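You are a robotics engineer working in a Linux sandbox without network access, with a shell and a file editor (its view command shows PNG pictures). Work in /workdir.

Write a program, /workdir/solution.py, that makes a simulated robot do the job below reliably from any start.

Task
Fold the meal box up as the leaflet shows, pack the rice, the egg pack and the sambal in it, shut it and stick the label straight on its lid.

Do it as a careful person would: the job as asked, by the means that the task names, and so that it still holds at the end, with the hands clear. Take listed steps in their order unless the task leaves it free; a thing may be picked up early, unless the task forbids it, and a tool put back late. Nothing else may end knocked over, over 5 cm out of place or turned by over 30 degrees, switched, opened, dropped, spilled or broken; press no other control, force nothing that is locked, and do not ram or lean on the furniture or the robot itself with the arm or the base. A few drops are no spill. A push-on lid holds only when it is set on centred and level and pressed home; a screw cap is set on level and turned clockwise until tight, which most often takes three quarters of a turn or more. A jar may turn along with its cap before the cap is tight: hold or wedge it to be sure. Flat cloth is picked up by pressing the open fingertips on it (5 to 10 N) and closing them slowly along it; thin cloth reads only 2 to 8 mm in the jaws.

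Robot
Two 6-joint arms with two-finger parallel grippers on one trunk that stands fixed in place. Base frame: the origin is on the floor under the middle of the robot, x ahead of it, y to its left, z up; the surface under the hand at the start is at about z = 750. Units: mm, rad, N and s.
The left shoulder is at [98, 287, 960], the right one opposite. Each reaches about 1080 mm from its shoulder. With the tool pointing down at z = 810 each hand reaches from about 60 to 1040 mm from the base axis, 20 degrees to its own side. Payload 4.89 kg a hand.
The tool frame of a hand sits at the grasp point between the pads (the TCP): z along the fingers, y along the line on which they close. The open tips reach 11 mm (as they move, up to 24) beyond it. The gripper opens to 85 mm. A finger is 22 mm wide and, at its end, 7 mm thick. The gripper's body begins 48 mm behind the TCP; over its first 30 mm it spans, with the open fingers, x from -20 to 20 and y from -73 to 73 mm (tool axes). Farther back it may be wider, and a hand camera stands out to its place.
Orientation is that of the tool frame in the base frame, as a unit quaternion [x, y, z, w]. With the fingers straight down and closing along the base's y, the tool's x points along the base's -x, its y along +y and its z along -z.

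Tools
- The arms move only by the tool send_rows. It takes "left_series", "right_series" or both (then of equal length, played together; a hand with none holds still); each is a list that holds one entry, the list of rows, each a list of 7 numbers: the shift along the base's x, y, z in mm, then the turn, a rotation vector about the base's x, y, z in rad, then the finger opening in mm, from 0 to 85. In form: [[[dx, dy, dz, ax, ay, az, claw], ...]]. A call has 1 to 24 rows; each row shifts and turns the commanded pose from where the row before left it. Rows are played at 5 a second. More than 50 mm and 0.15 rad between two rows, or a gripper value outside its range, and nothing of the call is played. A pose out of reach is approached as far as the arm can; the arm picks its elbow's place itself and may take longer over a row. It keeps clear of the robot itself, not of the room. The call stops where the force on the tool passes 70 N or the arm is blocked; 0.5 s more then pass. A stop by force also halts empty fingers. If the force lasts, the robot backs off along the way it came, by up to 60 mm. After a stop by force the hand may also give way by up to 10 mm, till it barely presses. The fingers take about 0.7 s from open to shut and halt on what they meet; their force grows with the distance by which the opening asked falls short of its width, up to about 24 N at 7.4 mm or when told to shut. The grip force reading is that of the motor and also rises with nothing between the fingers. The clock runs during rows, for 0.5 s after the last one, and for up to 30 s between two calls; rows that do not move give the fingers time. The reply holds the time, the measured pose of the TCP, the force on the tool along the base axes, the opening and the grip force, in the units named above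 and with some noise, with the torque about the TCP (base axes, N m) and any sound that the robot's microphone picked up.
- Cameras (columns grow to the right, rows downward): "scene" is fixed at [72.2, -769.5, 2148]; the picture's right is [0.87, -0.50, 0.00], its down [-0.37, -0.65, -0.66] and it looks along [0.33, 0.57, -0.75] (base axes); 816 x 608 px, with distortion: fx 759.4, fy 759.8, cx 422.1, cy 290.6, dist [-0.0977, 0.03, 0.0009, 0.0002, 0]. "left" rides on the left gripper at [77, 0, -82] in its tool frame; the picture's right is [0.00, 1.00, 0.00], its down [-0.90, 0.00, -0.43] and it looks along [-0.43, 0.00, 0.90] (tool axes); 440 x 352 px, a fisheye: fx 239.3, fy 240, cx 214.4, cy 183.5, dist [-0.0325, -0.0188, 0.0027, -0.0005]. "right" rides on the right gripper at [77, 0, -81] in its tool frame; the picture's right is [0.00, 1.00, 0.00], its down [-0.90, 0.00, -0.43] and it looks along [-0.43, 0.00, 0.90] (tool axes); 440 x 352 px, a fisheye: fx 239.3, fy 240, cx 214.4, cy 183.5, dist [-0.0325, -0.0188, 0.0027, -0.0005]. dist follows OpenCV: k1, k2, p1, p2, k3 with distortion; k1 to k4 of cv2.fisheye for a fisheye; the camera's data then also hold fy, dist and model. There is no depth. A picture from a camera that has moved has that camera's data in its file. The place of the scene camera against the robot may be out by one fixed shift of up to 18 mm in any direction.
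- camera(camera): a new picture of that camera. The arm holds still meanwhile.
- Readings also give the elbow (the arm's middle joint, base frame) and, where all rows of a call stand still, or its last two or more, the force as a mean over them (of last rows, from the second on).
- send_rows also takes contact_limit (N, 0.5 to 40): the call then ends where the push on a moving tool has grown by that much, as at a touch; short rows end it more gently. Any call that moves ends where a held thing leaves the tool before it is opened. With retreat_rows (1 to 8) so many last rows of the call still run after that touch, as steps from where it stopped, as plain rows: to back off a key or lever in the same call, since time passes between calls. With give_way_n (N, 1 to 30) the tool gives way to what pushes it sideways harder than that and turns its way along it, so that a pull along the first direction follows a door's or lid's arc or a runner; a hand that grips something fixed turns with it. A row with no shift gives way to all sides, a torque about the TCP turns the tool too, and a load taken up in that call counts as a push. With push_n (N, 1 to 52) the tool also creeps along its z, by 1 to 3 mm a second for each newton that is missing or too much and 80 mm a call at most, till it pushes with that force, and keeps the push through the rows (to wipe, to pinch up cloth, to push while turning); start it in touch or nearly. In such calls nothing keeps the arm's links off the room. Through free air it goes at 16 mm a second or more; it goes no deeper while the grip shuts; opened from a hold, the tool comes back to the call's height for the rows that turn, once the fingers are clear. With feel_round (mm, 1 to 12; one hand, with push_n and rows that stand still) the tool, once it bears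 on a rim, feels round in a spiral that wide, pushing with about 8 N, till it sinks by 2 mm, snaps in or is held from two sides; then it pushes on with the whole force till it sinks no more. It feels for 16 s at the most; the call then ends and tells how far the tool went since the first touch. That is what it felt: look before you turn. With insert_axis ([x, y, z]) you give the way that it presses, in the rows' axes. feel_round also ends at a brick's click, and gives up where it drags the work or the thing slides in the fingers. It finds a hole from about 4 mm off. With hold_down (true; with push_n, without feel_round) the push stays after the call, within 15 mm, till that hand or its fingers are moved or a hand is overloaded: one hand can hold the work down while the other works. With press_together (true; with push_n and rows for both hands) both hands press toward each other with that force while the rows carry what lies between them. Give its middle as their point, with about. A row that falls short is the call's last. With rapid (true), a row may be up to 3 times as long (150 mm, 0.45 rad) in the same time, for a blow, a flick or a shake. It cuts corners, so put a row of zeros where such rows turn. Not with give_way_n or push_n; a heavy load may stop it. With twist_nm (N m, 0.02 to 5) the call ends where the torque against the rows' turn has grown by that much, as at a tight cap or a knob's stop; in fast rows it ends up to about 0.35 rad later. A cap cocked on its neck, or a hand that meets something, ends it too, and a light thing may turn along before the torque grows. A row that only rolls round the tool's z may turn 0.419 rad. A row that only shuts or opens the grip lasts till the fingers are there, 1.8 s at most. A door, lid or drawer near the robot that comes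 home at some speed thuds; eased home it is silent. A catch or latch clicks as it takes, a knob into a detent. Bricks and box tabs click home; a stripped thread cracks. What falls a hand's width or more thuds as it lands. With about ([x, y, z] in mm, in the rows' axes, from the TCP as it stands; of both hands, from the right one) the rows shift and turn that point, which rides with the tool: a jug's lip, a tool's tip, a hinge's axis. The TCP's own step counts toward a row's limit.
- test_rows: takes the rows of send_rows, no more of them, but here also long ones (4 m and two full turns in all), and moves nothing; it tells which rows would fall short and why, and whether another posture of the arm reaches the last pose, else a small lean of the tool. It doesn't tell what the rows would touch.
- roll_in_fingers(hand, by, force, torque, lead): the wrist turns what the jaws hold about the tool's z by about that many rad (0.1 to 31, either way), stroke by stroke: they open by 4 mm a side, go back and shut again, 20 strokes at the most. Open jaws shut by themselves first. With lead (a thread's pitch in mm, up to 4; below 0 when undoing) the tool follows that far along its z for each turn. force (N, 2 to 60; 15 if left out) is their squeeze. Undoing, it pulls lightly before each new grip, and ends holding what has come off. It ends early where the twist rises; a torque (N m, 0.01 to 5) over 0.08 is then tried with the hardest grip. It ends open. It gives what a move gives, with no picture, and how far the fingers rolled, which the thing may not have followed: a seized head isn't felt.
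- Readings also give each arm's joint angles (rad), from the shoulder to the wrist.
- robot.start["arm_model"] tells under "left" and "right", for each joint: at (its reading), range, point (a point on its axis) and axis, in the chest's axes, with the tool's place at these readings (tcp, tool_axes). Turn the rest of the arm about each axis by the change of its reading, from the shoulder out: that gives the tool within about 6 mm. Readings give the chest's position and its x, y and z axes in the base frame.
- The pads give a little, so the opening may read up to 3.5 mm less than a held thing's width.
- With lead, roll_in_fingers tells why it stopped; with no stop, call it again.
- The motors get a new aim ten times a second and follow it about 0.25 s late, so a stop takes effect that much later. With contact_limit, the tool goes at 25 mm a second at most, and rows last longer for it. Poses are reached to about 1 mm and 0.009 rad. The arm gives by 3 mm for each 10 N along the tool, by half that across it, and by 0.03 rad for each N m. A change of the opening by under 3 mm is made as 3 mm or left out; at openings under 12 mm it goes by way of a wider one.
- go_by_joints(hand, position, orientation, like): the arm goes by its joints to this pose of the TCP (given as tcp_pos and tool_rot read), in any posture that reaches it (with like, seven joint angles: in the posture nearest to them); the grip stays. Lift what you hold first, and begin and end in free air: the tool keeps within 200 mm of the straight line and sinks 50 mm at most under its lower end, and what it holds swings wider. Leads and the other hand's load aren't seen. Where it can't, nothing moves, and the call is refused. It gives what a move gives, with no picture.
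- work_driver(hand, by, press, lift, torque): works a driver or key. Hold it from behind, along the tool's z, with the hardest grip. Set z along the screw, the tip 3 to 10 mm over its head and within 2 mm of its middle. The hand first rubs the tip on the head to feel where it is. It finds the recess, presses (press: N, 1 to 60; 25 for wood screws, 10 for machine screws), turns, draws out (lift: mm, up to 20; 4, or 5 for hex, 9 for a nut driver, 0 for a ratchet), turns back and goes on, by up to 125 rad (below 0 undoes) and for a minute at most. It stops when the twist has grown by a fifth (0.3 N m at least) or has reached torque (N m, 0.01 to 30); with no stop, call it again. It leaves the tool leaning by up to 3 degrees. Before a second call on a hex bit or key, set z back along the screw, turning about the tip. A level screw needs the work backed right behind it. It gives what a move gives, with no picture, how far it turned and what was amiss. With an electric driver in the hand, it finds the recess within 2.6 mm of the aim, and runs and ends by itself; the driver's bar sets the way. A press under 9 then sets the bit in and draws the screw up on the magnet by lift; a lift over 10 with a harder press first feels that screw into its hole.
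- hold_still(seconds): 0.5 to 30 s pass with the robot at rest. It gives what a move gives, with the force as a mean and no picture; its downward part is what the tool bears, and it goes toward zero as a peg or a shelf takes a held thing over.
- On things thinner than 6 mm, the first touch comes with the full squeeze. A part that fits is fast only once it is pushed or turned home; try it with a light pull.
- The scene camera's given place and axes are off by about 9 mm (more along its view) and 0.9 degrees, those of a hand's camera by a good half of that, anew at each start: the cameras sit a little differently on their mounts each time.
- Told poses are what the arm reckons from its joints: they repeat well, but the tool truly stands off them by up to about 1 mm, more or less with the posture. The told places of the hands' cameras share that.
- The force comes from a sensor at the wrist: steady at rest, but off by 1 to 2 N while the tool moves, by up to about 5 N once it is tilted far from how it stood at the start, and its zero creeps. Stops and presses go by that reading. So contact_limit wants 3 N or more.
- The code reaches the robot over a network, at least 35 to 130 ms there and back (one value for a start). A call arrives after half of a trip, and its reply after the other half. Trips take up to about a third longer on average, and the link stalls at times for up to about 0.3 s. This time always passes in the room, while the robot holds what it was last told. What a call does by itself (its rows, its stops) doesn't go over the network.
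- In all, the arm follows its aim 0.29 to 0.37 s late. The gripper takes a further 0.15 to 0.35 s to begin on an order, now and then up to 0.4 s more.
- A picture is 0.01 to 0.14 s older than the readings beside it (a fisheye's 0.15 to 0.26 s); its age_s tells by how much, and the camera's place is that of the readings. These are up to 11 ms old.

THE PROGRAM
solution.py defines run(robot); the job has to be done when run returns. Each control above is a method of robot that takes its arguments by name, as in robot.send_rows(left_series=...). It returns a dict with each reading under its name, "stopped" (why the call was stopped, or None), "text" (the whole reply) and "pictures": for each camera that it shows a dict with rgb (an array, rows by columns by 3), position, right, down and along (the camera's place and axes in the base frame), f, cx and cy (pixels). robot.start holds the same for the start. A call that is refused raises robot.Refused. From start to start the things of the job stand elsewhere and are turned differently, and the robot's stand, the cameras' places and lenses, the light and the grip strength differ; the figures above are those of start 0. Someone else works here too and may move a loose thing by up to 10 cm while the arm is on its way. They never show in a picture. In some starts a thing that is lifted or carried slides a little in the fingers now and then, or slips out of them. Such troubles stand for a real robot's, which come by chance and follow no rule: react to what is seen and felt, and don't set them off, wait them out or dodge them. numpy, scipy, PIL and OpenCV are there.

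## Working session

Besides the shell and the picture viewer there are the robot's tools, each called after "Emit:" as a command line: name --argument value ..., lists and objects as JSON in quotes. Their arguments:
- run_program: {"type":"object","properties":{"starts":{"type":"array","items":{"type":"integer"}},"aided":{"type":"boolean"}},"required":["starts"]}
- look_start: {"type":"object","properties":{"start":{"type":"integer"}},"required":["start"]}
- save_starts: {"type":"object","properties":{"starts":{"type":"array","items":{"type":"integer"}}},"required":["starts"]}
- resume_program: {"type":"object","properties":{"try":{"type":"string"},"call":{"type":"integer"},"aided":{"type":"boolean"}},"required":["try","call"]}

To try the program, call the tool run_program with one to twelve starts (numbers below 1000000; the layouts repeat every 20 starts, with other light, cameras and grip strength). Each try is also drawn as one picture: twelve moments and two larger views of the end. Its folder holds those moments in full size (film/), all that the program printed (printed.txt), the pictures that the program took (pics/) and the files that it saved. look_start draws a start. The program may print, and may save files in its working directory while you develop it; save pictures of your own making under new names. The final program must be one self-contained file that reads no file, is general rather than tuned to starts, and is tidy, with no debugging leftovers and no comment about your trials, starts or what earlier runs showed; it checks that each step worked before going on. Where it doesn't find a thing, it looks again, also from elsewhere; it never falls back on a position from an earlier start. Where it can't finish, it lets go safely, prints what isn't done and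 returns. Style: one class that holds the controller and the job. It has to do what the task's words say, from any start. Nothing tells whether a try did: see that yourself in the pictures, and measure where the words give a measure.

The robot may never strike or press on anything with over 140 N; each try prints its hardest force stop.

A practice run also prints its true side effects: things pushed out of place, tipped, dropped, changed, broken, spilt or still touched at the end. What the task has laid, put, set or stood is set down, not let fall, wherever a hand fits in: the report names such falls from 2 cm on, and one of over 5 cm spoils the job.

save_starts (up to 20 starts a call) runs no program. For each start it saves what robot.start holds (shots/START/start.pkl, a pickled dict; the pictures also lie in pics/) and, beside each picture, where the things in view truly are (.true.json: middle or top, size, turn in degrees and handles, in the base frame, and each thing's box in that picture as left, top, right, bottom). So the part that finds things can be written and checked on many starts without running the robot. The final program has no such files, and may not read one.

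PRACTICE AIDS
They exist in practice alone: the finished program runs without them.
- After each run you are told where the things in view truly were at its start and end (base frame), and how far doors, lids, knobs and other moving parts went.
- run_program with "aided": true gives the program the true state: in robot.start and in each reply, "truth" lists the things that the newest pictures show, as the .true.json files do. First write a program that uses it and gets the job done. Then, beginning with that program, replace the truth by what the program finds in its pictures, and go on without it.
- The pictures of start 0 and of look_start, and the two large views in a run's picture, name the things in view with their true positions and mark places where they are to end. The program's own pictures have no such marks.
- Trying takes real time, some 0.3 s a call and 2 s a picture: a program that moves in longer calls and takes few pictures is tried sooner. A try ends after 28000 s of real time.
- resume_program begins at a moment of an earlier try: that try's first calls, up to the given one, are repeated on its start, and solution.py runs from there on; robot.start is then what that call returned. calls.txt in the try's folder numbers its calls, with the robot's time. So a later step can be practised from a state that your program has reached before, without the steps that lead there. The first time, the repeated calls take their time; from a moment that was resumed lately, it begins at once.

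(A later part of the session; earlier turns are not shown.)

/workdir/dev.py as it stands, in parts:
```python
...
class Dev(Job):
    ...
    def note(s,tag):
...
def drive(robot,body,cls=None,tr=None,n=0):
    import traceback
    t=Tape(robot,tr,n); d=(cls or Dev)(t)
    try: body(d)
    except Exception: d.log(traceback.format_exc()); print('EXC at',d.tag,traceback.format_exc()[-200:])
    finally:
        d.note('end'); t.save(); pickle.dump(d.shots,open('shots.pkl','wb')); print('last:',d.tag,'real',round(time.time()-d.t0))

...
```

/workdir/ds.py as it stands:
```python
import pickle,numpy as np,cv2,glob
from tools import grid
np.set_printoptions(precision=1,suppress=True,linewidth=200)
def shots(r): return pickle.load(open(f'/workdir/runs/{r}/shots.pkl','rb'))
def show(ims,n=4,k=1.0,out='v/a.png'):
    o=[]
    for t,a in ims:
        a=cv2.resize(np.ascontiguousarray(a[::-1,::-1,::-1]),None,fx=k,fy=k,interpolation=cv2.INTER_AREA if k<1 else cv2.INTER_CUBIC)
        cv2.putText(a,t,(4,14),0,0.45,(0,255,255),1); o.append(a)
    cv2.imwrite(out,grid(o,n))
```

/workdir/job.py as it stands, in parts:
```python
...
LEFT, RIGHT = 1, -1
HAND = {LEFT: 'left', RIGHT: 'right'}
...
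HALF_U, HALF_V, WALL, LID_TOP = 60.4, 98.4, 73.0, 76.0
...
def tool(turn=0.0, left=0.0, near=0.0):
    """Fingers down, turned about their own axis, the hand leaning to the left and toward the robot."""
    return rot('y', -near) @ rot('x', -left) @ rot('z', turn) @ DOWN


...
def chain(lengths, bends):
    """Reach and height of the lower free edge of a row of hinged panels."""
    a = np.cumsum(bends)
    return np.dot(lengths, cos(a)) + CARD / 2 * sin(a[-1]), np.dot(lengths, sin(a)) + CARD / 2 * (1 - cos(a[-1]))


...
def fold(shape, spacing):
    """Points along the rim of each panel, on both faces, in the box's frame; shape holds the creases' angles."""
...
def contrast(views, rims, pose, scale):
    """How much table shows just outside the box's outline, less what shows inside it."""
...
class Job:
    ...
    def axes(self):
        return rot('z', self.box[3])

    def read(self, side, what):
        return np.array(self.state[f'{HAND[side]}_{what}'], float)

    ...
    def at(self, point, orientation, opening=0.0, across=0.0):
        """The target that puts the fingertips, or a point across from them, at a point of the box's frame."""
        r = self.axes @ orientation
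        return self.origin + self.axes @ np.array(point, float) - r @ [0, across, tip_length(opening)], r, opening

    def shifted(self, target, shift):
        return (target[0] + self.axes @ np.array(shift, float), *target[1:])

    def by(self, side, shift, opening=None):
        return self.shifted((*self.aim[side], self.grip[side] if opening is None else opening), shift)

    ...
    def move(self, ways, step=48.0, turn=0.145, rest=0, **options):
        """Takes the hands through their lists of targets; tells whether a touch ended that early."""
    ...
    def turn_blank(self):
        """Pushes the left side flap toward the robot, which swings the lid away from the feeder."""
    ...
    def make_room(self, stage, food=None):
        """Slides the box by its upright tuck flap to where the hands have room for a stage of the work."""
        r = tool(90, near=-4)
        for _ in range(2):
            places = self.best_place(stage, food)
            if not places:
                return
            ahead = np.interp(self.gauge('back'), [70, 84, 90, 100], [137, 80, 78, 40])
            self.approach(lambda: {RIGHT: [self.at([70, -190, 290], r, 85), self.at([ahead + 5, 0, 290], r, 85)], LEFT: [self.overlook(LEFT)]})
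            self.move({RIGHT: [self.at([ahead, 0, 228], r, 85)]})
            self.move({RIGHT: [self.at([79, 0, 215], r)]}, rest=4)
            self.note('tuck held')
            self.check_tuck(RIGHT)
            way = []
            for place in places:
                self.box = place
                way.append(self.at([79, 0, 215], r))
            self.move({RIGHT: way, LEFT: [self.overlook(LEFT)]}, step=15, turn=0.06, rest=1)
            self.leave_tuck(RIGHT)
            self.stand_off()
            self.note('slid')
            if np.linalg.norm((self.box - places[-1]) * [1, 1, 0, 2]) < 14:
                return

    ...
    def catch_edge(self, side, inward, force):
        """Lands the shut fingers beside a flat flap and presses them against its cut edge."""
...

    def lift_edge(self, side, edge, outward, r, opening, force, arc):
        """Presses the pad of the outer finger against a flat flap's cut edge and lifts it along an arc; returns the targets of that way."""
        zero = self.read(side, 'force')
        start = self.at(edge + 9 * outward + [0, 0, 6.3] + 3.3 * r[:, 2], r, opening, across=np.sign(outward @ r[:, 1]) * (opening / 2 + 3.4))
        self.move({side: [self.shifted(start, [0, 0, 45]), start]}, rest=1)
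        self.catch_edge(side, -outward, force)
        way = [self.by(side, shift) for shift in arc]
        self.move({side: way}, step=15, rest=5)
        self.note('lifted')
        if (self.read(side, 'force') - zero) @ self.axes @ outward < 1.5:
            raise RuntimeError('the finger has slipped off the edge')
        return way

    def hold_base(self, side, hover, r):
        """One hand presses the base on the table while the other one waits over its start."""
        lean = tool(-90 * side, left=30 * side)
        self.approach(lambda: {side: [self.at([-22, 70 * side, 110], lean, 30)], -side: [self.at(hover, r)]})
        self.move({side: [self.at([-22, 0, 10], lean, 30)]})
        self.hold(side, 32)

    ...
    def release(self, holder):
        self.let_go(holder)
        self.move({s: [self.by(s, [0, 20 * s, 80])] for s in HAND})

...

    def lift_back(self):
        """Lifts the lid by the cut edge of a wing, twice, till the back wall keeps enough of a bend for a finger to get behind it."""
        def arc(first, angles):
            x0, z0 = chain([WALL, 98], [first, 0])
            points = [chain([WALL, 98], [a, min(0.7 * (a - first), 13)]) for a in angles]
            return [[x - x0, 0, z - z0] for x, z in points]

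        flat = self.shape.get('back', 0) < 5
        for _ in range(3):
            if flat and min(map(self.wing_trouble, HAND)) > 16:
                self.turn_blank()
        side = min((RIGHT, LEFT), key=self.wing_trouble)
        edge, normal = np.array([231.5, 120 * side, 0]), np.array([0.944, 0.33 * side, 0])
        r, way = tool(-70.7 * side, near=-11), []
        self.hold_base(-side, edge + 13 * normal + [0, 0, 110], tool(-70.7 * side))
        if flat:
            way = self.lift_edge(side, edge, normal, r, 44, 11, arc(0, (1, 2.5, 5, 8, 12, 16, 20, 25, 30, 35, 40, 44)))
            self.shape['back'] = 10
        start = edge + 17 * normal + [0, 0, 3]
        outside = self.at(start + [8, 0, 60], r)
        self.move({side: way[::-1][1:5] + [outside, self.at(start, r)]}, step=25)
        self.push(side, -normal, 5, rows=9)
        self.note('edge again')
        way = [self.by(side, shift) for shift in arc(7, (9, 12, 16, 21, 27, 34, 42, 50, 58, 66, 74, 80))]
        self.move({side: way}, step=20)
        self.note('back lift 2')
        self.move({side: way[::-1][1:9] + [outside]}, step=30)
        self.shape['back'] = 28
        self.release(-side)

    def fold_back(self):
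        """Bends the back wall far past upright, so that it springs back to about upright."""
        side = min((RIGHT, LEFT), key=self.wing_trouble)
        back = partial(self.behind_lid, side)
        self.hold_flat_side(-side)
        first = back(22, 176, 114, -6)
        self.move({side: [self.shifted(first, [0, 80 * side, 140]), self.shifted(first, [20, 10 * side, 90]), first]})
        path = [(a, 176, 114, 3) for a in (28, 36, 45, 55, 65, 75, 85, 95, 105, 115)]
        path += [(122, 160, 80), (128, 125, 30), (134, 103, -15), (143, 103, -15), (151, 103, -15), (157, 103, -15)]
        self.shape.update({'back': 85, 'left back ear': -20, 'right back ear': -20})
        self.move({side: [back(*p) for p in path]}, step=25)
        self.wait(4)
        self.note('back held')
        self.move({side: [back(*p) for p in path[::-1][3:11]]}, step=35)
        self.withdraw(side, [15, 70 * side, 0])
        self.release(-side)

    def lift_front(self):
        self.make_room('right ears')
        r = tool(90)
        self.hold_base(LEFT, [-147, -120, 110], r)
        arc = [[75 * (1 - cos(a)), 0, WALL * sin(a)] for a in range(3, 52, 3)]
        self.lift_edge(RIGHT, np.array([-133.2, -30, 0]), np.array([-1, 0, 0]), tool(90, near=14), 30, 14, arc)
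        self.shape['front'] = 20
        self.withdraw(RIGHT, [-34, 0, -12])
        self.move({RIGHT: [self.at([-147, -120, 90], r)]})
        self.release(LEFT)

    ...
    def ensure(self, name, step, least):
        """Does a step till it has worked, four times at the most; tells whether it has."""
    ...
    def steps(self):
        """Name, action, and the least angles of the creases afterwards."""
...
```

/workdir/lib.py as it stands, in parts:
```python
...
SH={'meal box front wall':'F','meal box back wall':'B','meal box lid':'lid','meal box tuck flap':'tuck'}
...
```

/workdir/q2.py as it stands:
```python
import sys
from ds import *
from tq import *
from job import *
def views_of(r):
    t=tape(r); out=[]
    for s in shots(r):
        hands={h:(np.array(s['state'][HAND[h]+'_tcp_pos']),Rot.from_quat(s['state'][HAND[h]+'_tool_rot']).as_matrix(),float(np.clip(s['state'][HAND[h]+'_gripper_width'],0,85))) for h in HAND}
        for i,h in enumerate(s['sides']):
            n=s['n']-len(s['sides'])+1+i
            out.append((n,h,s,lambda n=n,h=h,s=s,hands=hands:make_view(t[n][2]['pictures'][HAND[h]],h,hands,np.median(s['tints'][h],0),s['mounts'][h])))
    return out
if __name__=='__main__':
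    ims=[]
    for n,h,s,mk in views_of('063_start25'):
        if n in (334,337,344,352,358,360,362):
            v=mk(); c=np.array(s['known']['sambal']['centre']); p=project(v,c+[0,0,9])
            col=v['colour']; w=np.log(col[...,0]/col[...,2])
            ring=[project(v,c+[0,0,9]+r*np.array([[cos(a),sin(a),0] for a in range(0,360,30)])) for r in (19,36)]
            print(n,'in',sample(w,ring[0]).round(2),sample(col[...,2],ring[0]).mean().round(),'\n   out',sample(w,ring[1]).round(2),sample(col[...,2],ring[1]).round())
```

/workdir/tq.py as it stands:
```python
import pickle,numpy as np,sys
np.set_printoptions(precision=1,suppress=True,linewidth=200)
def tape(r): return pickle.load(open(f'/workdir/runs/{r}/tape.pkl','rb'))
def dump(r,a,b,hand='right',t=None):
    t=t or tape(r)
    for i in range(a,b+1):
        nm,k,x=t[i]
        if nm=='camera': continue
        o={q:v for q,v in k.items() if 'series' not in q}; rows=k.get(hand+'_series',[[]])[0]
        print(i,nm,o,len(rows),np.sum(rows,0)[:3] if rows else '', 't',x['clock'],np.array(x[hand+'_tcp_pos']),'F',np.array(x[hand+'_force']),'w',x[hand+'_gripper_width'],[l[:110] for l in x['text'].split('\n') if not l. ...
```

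```bash
cd /workdir && python - <<'E'
from tq import *
from lib import SH
for r,a,b in (('063_start43',84,121),('063_start58',54,66),('063_start32',53,65)):
    t=tape(r); last=None; print(r)
    for i in range(a,b):
        T={SH[x['name']]:round(x['now'],1) for x in t[i][2].get('truth',[]) if x['name'] in SH}
        cur={k:T.get(k) for k in ('B','lid','Rwing')}
        if cur!=last: print('  ',i,t[i][0],cur)
        last=cur
E
cat > q3.py <<'E'
from q2 import *
for r,ns in (('067_start43',(88,89,115,116,141,142)),('063_start43',(94,95,119,120))):
    V={n:(s,mk) for n,h,s,mk in views_of(r) if n in ns}
    for a,b in zip(ns[::2],ns[1::2]):
        s=V[a][0]; views=[V[a][1](),V[b][1]()]; t=s['known']['meal box']; box=np.r_[t['centre'][:2],750.2,t['yaw']+90]
        print(r,a,s['known']['meal box back wall']['now'],[int(contrast(views,fold({'back':x},40),box,2)) for x in np.arange(-5,40,2.5)])
E
python q3.py
```

```text
063_start43
   84 send_rows {'B': 0.0, 'lid': -0.0, 'Rwing': -0.0}
   86 send_rows {'B': 0.8, 'lid': None, 'Rwing': -0.4}
   87 send_rows {'B': 0.8, 'lid': 3.6, 'Rwing': -0.4}
   88 send_rows {'B': 0.8, 'lid': 4.1, 'Rwing': -0.3}
   89 send_rows {'B': 0.0, 'lid': None, 'Rwing': None}
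   90 send_rows {'B': 0.0, 'lid': 3.3, 'Rwing': 0.3}
   92 send_rows {'B': 0.0, 'lid': None, 'Rwing': 0.3}
   93 send_rows {'B': None, 'lid': None, 'Rwing': None}
   96 send_rows {'B': None, 'lid': 3.3, 'Rwing': 0.3}
   99 send_rows {'B': 0.0, 'lid': None, 'Rwing': 0.3}
   100 send_rows {'B': 0.1, 'lid': None, 'Rwing': 0.3}
   103 send_rows {'B': 0.1, 'lid': 3.3, 'Rwing': 0.3}
   107 send_rows {'B': 0.0, 'lid': 3.3, 'Rwing': 0.3}
   110 send_rows {'B': 0.0, 'lid': 3.4, 'Rwing': 0.3}
   111 send_rows {'B': -0.0, 'lid': None, 'Rwing': 0.0}
   112 send_rows {'B': 0.0, 'lid': 2.9, 'Rwing': 0.0}
   113 send_rows {'B': -0.0, 'lid': 3.2, 'Rwing': 0.1}
   114 send_rows {'B': 58.0, 'lid': 43.6, 'Rwing': 18.9}
   115 send_rows {'B': 14.6, 'lid': 16.9, 'Rwing': 5.4}
   117 send_rows {'B': 14.6, 'lid': None, 'Rwing': 5.4}
   118 send_rows {'B': None, 'lid': None, 'Rwing': None}
063_start58
   54 send_rows {'B': -0.0, 'lid': -0.0, 'Rwing': -0.0}
   56 send_rows {'B': 3.5, 'lid': None, 'Rwing': 1.4}
   57 send_rows {'B': 3.5, 'lid': 2.1, 'Rwing': 1.4}
   58 send_rows {'B': 3.6, 'lid': 2.3, 'Rwing': 1.3}
   59 send_rows {'B': 67.8, 'lid': 30.2, 'Rwing': 11.2}
   60 send_rows {'B': 25.5, 'lid': 12.3, 'Rwing': 1.4}
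   63 send_rows {'B': None, 'lid': None, 'Rwing': None}
063_start32
   53 send_rows {'B': 0.0, 'lid': -0.0, 'Rwing': 0.0}
   55 send_rows {'B': 6.1, 'lid': None, 'Rwing': 0.6}
   56 send_rows {'B': 6.1, 'lid': 3.0, 'Rwing': 0.6}
   57 send_rows {'B': 6.0, 'lid': 3.8, 'Rwing': 0.8}
   58 send_rows {'B': 78.6, 'lid': 14.7, 'Rwing': 8.4}
   59 send_rows {'B': 30.1, 'lid': 5.6, 'Rwing': 1.4}
   62 send_rows {'B': None, 'lid': None, 'Rwing': 1.4}
067_start43 88 4.8 [897, 982, 1142, 1104, 906, 717, 565, 448, 299, 204, 136, 98, 70, 60, 40, 21, 6, 4]
067_start43 115 12.4 [553, 675, 798, 721, 508, 349, 196, 63, -77, -142, -186, -234, -268, -283, -293, -266, -308, -317]
067_start43 141 31.6 [443, 510, 550, 554, 545, 575, 590, 594, 638, 695, 776, 865, 967, 1066, 1141, 1178, 1157, 1056]
063_start43 94 0.0 [941, 1020, 1146, 1204, 1007, 820, 673, 552, 422, 301, 262, 207, 179, 145, 144, 130, 96, 107]
063_start43 119 14.6 [643, 686, 697, 713, 733, 772, 815, 857, 893, 931, 952, 992, 1026, 946, 834, 744, 697, 640]
```

```bash
cd /workdir && cat > p2.py <<'E'
s=open('job.py').read()
a=s.index("    def lift_edge(self"); b=s.index("    def hold_base(self")
s=s[:a]+'''    def lift_edge(self, side, edge, outward, r, opening, force, arc):
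        """Presses the pad of the outer finger against a flat flap's cut edge and lifts it along an arc; returns the targets of that way."""
        start = self.at(edge + 9 * outward + [0, 0, 6.3] + 3.3 * r[:, 2], r, opening, across=np.sign(outward @ r[:, 1]) * (opening / 2 + 3.4))
        self.move({side: [self.shifted(start, [0, 0, 55]), start]}, rest=1)
        self.catch_edge(side, -outward, force)
        way = [self.by(side, shift) for shift in arc]
        self.move({side: way}, step=15, rest=5)
        self.note('lifted')
        return way

'''+s[b:]
a=s.index("    def lift_back(self"); b=s.index("    def fold_back(self")
s=s[:a]+'''    def lift_back(self):
        """Lifts the lid by the cut edge of a wing: a little, so that the pad gets a firm seat under the edge, and then far."""
        def arc(angles, shortening):
            points = [chain([WALL, 98 - np.interp(a, *shortening)], [a, min(0.7 * a, 13)]) for a in angles]
            return [[x - WALL - 98, 0, z] for x, z in points]

        for _ in range(3):
            if min(map(self.wing_trouble, HAND)) > 16:
                self.turn_blank()
        side = min((RIGHT, LEFT), key=self.wing_trouble)
        edge, normal = np.array([231.5, 120 * side, 0]), np.array([0.944, 0.33 * side, 0])
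        lift = partial(self.lift_edge, side, edge, normal, tool(-70.7 * side, near=-11), 44)
        self.hold_base(-side, edge + 13 * normal + [0, 0, 110], tool(-70.7 * side))
        lift(11, arc((1, 2.5, 5, 8, 12, 16, 20, 24, 28), ([0], [0])))
        way = lift(6, arc((2.5, 5, 8, 12, 16, 21, 27, 34, 42, 50, 58, 66, 72, 78), ([0, 40, 78], [0, 4, 16])))
        self.shape['back'] = 28
        self.move({side: way[-2:6:-1] + [self.shifted(way[7], [35, 0, 0])]}, step=30)
        self.release(-side)

'''+s[b:]
s=s.replace("""        self.lift_edge(RIGHT, np.array([-133.2, -30, 0]), np.array([-1, 0, 0]), tool(90, near=14), 30, 14, arc)
        self.shape['front'] = 20
""","""        for _ in range(2):
            self.lift_edge(RIGHT, np.array([-133.2, -30, 0]), np.array([-1, 0, 0]), tool(90, near=14), 30, 14, arc)
            if self.read(RIGHT, 'force') @ self.axes[:, 0] < -3:
                break
        self.shape['front'] = 20
""")
open('job.py','w').write(s)
E
python p2.py; cat > solution.py <<'E'
import sys; sys.path.insert(0,'/workdir')
from dev import *
def run(robot):
    def body(d):
        for st in list(d.steps())[:3]:
            if not d.ensure(*st): break
    drive(robot,body,None,tr='063_start43',n=63)
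E
```

```text
(no output)
```

Emit:
resume_program --try "063_start43" --call 63 --aided true

```text
start 43: the program ran to its end; ended at 179 s after 60 calls; force stops 0; side effects: none; picture: runs/068_start43/film.png
truly, at the start (base frame, mm): meal box middle [642.0, 77.0, 751.0], turned -119.0 degrees; rice middle [561.0, 445.0, 768.0], turned -101.0 degrees; meal box inside top [646.0, 75.0, 753.0], turned -119.0 degrees; egg pack middle [645.0, 429.0, 768.0], turned -101.0 degrees; sambal middle [723.0, 414.0, 767.0], turned -101.0 degrees; label middle [739.0, -235.0, 825.0], turned -75.0 degrees; meal box right wall top middle [558.0, -76.0, 751.0], turned to 0.0 degrees (shut 90.0, open 0.0); meal box right outer wall middle [577.0, -41.0, 751.0], turned to -0.0 degrees (shut 90.0, open 0.0); meal box right inner wall middle [539.0, -111.0, 751.0], turned to 0.0 degrees (shut 90.0, open 0.0); meal board middle [650.0, 428.0, 765.0], turned -101.0 degrees; meal box right front ear middle [500.0, 16.0, 751.0], turned to -0.0 degrees (shut 90.0, open 0.0); meal box right back ear middle [667.0, -76.0, 751.0], turned to 0.0 degrees (shut 90.0, open 0.0); meal box left front ear middle [618.0, 230.0, 751.0], turned to -0.0 degrees (shut 90.0, open 0.0); meal box front wall middle [558.0, 124.0, 751.0], turned to 0.0 degrees (shut 90.0, open 0.0); meal box back wall middle [727.0, 30.0, 751.0], turned to -0.0 degrees (shut 90.0, open 0.0); meal box right lid wing middle [756.0, -116.0, 751.0], turned to 0.0 degrees (shut 90.0, open 0.0)
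truly, at the end (base frame, mm): meal box middle [589.0, 67.0, 751.0], turned -98.0 degrees; rice middle [561.0, 445.0, 768.0], turned -101.0 degrees; meal box inside top [593.0, 67.0, 753.0], turned -98.0 degrees; egg pack middle [645.0, 429.0, 768.0], turned -101.0 degrees; sambal middle [723.0, 414.0, 767.0], turned -101.0 degrees; label middle [739.0, -235.0, 825.0], turned -75.0 degrees; meal box right lid wing middle [639.0, -55.0, 883.0], turned to 1.0 degrees (shut 90.0, open 0.0); meal box left lid wing middle [670.0, 171.0, 883.0], turned to -0.0 degrees (shut 90.0, open 0.0); meal box right inner wall middle [560.0, -145.0, 752.0], turned to -0.0 degrees (shut 90.0, open 0.0); meal box left inner wall middle [618.0, 279.0, 752.0], turned to 0.2 degrees (shut 90.0, open 0.0); meal box right wall top middle [566.0, -106.0, 752.0], turned to 0.0 degrees (shut 90.0, open 0.0); meal box left wall top middle [613.0, 240.0, 752.0], turned to -0.1 degrees (shut 90.0, open 0.0); meal box right back ear middle [643.0, -62.0, 786.0], turned to -16.4 degrees (shut 90.0, open 0.0); meal box left back ear middle [676.0, 177.0, 786.0], turned to -16.4 degrees (shut 90.0, open 0.0); meal box tuck flap middle [655.0, 58.0, 975.0], turned to -0.6 degrees (shut 90.0, open 0.0); meal box right outer wall middle [571.0, -67.0, 752.0], turned to 0.1 degrees (shut 90.0, open 0.0)
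truly, parts that move: meal box right wall top turns from 90 (shut) to 0 (open) degrees: 0 at the start, 0 to 0 on the way, 0 at the end; meal box right outer wall turns from 90 (shut) to 0 (open) degrees: -0 at the start, -0 to 0.1 on the way, 0.1 at the end; meal box right inner wall turns from 90 (shut) to 0 (open) degrees: 0 at the start, 0 to 0 on the way, -0 at the end; meal box right front ear turns from 90 (shut) to 0 (open) degrees: -0 at the start, -0 to -0 on the way, 0 at the end; meal box right back ear turns from 90 (shut) to 0 (open) degrees: 0 at the start, -41.2 to 0 on the way, -16.4 at the end; meal box left front ear turns from 90 (shut) to 0 (open) degrees: -0 at the start, -0 to 0.2 on the way, 0.2 at the end; meal box front wall turns from 90 (shut) to 0 (open) degrees: 0 at the start, 0 to 0 on the way, 0 at the end; meal box back wall turns from 90 (shut) to 0 (open) degrees: -0 at the start, -0 to 152.1 on the way, 152.1 at the end
last: end real 133
```

```bash
cd /workdir && cut -c1-230 runs/068_start43/log.txt
```

```text
blank turned #63 t=78 L0.93/2 L0.83/36 L0.80/0 | 
held #68 t=92 L0.57/2e[-0.2 3.1 0.1] |l [-22. -0.6 7.3] F[-6 1 33] w32 |r [241.3 -122.9 111.9] F[0 0 0] w0 | box[-0.2 3.1 0.1 0.]
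landed #73 t=98 L0.84/1e[0.4 3.4 -0.] |r [215.1 -115.2 4.6] F[-1 -2 4] w44 | 
edge #81 t=109 |r [209.2 -113.2 4.3] F[10 -2 1] w46 | 
lifted #82 t=113 |r [175.6 -112.8 103.2] F[5 -1 2] w45 | Rwing=10 B=23 lid=17
landed #85 t=118 |r [215.3 -114.3 4.9] F[0 0 4] w44 | Rwing=0 lid=2 B=2
edge #97 t=134 |r [208.9 -112.2 4.9] F[5 0 2] w45 | 
lifted #99 t=141 |r [51.1 -111. 157.6] F[1 0 1] w45 | Rwing=10 B=78 lid=12
done lift the back wall #105 t=148 L0.74/3 GB=32/32 | Rwing=1 box[0.1 0.1 0.4 0.]
held #110 t=154 L0.63/2e[-0.4 -2.2 0.5] |l [0.1 228.3 0.1] F[-4 -2 28] w84 |r [-9.2 -245.4 229.6] F[0 0 -1] w85 | B=31 box[-0.4 -2.2 0.5 0.]
back held #116 t=170 L0.70/3 |l [1.9 231.8 -0.1] F[-3 -1 29] w84 |r [-2.7 14.6 36.2] F[1 -5 12] w0 | B=152 lid=8 Lbe=-41 Rbe=-41 box[-0.6 1. -0.8 0.]
done fold the back wall #123 t=179 L0.76/1 GB=88/152 | Rbe=-16 Lbe=-16
end #123 t=179 |l [-11.7 239.8 230.] F[0 0 0] w84 |r [-7.4 -239.1 229.] F[-1 0 -1] w85 | 
```

```bash
cd /workdir; ls; wc -l job.py dev.py; cat solution.py; cat dev.py
```

```text
__pycache__
build.py
c1.py
c2.py
c3.py
c4.py
c5.py
c6.py
c7.py
c8.py
c9.py
dev.py
dev_055.py
ds.py
fake.py
job.py
job_022.py
job_029.py
job_040.py
job_044.py
job_046.py
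job_052.py
job_054.py
job_055.py
job_056.py
job_063.py
lab.py
lib.py
model.py
p1.py
p2.py
pics
plan.py
q1.py
q2.py
q3.py
runs
see.py
see_055.py
shots
sol_steps.py
solution.py
start0
steps.py
t1.py
t10.py
t2.py
t3.py
t4.py
t5.py
t6.py
t7.py
t8.py
t9.py
tools.py
tp.py
tq.py
v
 1323 job.py
  107 dev.py
 1430 total
import sys; sys.path.insert(0,'/workdir')
from dev import *
def run(robot):
    def body(d):
        for st in list(d.steps())[:3]:
            if not d.ensure(*st): break
    drive(robot,body,None,tr='063_start43',n=63)
import numpy as np, time, re, pickle, builtins
import job
from job import *
from lib import SH
np.set_printoptions(precision=1,suppress=True,linewidth=200)
NM={'back':'B','front':'F','lid':'lid','tuck':'tuck'}
for s_,k in(('left','L'),('right','R')):
    for a,b in(('front ear','fe'),('back ear','be'),('outer','out'),('top','top'),('inner','in'),('wing','wing')): NM[f'{s_} {a}']=k+b
class Tape:
    """records calls; on a resume, serves the first n calls from an earlier try's tape"""
    def __init__(s,robot,tr=None,n=0):
        s.r=robot; s.Refused=robot.Refused; s.n=n; s._n=0; s.truth={}; s.known={}
        s.tape=pickle.load(open(f'/workdir/runs/{tr}/tape.pkl','rb'))[:n+1] if tr else [('start',{},robot.start)]
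        s.start=s.tape[0][2]; s.eat(s.start)
    def eat(s,r):
        s.truth={t['name']:t for t in r.get('truth',[])}; s.known.update(s.truth)
    @property
    def live(s): return s._n>=s.n
    def __getattr__(s,name):
        def call(**kw):
            s._n+=1
            if s._n<=s.n:
                nm,k,r=s.tape[s._n]
                if nm!=name: raise SystemError(f'tape mismatch at {s._n}: {nm} vs {name}')
            else:
                try: r=getattr(s.r,name)(**kw)
                except s.Refused as e: r=dict(refused=str(e))
                s.tape.append((name,kw,r))
            if 'refused' in r: raise s.Refused(r['refused'])
            s.eat(r); return r
        return call
    def save(s): pickle.dump(s.tape,open('tape.pkl','wb'))
class Dev(Job):
    def __init__(s,robot):
        super().__init__(robot); s.t0=time.time(); s.last={}; s.tag='start'; s.shots=[]; s.seen={}; s.pend=''
        plain=getattr(job,'_rec',job.recognise); job._rec=plain
        def rec(views,name,*a,**k):
            p=plain(views,name,*a,**k); t=s.robot.known.get(name.replace('hanging ',''))
            if p is None: s.pend+=f' <{name[:4]} None>'
            elif t:
                q=s.label_pose(p) if 'label' in name else p; y=t['yaw']+90*('label' in name)
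                s.pend+=f" <{name[:4]} err{q[:2]-t['centre'][:2]} {0 if name=='sambal' else (q[3]-y+90)%180-90:.1f}>"
            return p
        job.recognise=rec
    def log(s,t):
        if getattr(s.robot,'live',1):
            with open('log.txt','a') as f: f.write(re.sub(r' +',' ',t).replace('[ ','[').replace(' ]',']')+'\n')
    def look(s,*sides):
        v=super().look(*sides)
        s.shots.append(dict(tag=s.tag,n=s.robot._n,sides=sides or tuple(HAND),shape=dict(s.shape),box=s.box.copy(),mounts={k:m.copy() for k,m in s.mounts.items()},
            tints={k:list(m) for k,m in s.tints.items()},state={k:x for k,x in s.state.items() if k not in('pictures','truth','arm_model')},known=dict(s.robot.known)))
        return v
    def err(s):
        b=s.robot.known.get('meal box')
        if not b: return None
        return np.r_[(s.axes.T@(np.array(b['centre'])-s.origin))[:2],(b['yaw']+90-s.box[3]+180)%360-180]
    def locate(s,*a):
        t=time.process_time(); r=super().locate(*a); e=s.err()
        s.pend+=('None' if r is None else f'/{r:.0f}')+('' if e is None or np.abs(e*[1,1,2]).max()<2 else f'e{e}')+(f'({time.process_time()-t:.0f}s)' if time.process_time()-t>2 else '')
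        return r
    def gauge(s,panel):
        a=super().gauge(panel); t={SH[n]:t['now'] for n,t in s.robot.known.items() if n in SH}.get(NM[panel],np.nan)
        s.pend+=f' G{NM[panel]}={a:.0f}/{t:.0f}'; return a
    def send(s,rows,**o):
        st=super().send(rows,**o)
        x=[l.split(';')[0] for l in s.state['text'].split('\n') if not l.startswith(('left','right','chest','clock','stopped: None','stops so')) and l.strip() and 'as much as was asked' not in l and 'left the tool' not in l]
        if x: s.log(f'     >> #{s.robot._n} '+str(x))
        return st
    def note(s,tag):
        if re.match(r'L-?\d',tag): s.pend+=' '+tag; return
        if tag[0]=='G': return
        s.tag=tag[:30]; o=f'{tag} #{s.robot._n} t={s.state["clock"]:.0f}{s.pend}'; s.pend=''; T=s.robot.truth
        for h in HAND:
            cur=np.r_[s.tip(h),s.read(h,'force')]
            if np.abs(cur-s.last.get(h,cur+9)).max()<2.5 or tag.startswith('done'): continue
            s.last[h]=cur; o+=f' |{HAND[h][0]} {s.tip(h)} F{np.round(s.axes.T@s.read(h,"force")).astype(int)} w{s.read(h,"gripper_width"):.0f}'
        now={SH[n]:t['now'] for n,t in T.items() if n in SH}
        a=' '.join(f'{k}={v:.0f}' for k,v in now.items() if abs(v-s.last.get(k,0))>1.4)
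        s.last.update({k:v for k,v in now.items() if abs(v-s.last.get(k,0))>1.4})
        b=T.get('meal box')
        if b:
            cur=np.r_[s.err(),b['tilt']]
            if np.abs((cur-s.last.get('box',0))*[1,1,2,1]).max()>1.5: s.last['box']=cur; a+=f" box{cur}"
        for n in ('rice','egg pack','sambal','label'):
            t=T.get(n)
            if t:
                c=np.array(t['centre']); inb=np.linalg.norm((c-s.origin)[:2])<110
                cur=np.r_[s.axes.T@(c-s.origin) if inb else c,t['yaw']-s.box[3]*inb,t['tilt']]
                if np.abs(cur-s.last.setdefault(n,cur)).max()>(0.9 if n=='label' or not inb else 4): s.last[n]=cur; a+=f" {n[:4]}{cur}"
        if tag.startswith(('slid','done find')): a+=f' at{s.box}'
        s.log(o+' | '+a)

def drive(robot,body,cls=None,tr=None,n=0):
    import traceback
    t=Tape(robot,tr,n); d=(cls or Dev)(t)
    try: body(d)
    except Exception: d.log(traceback.format_exc()); print('EXC at',d.tag,traceback.format_exc()[-200:])
    finally:
        d.note('end'); t.save(); pickle.dump(d.shots,open('shots.pkl','wb')); print('last:',d.tag,'real',round(time.time()-d.t0))

def hybrid(old,names,base=Dev):
    import importlib; O=importlib.import_module(old).Job
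    class H(base): pass
    for n in names:
        def f(s,*a,n=n,**k): return (getattr(base,n) if s.robot.live else getattr(O,n))(s,*a,**k)
        setattr(H,n,f)
    return H
```

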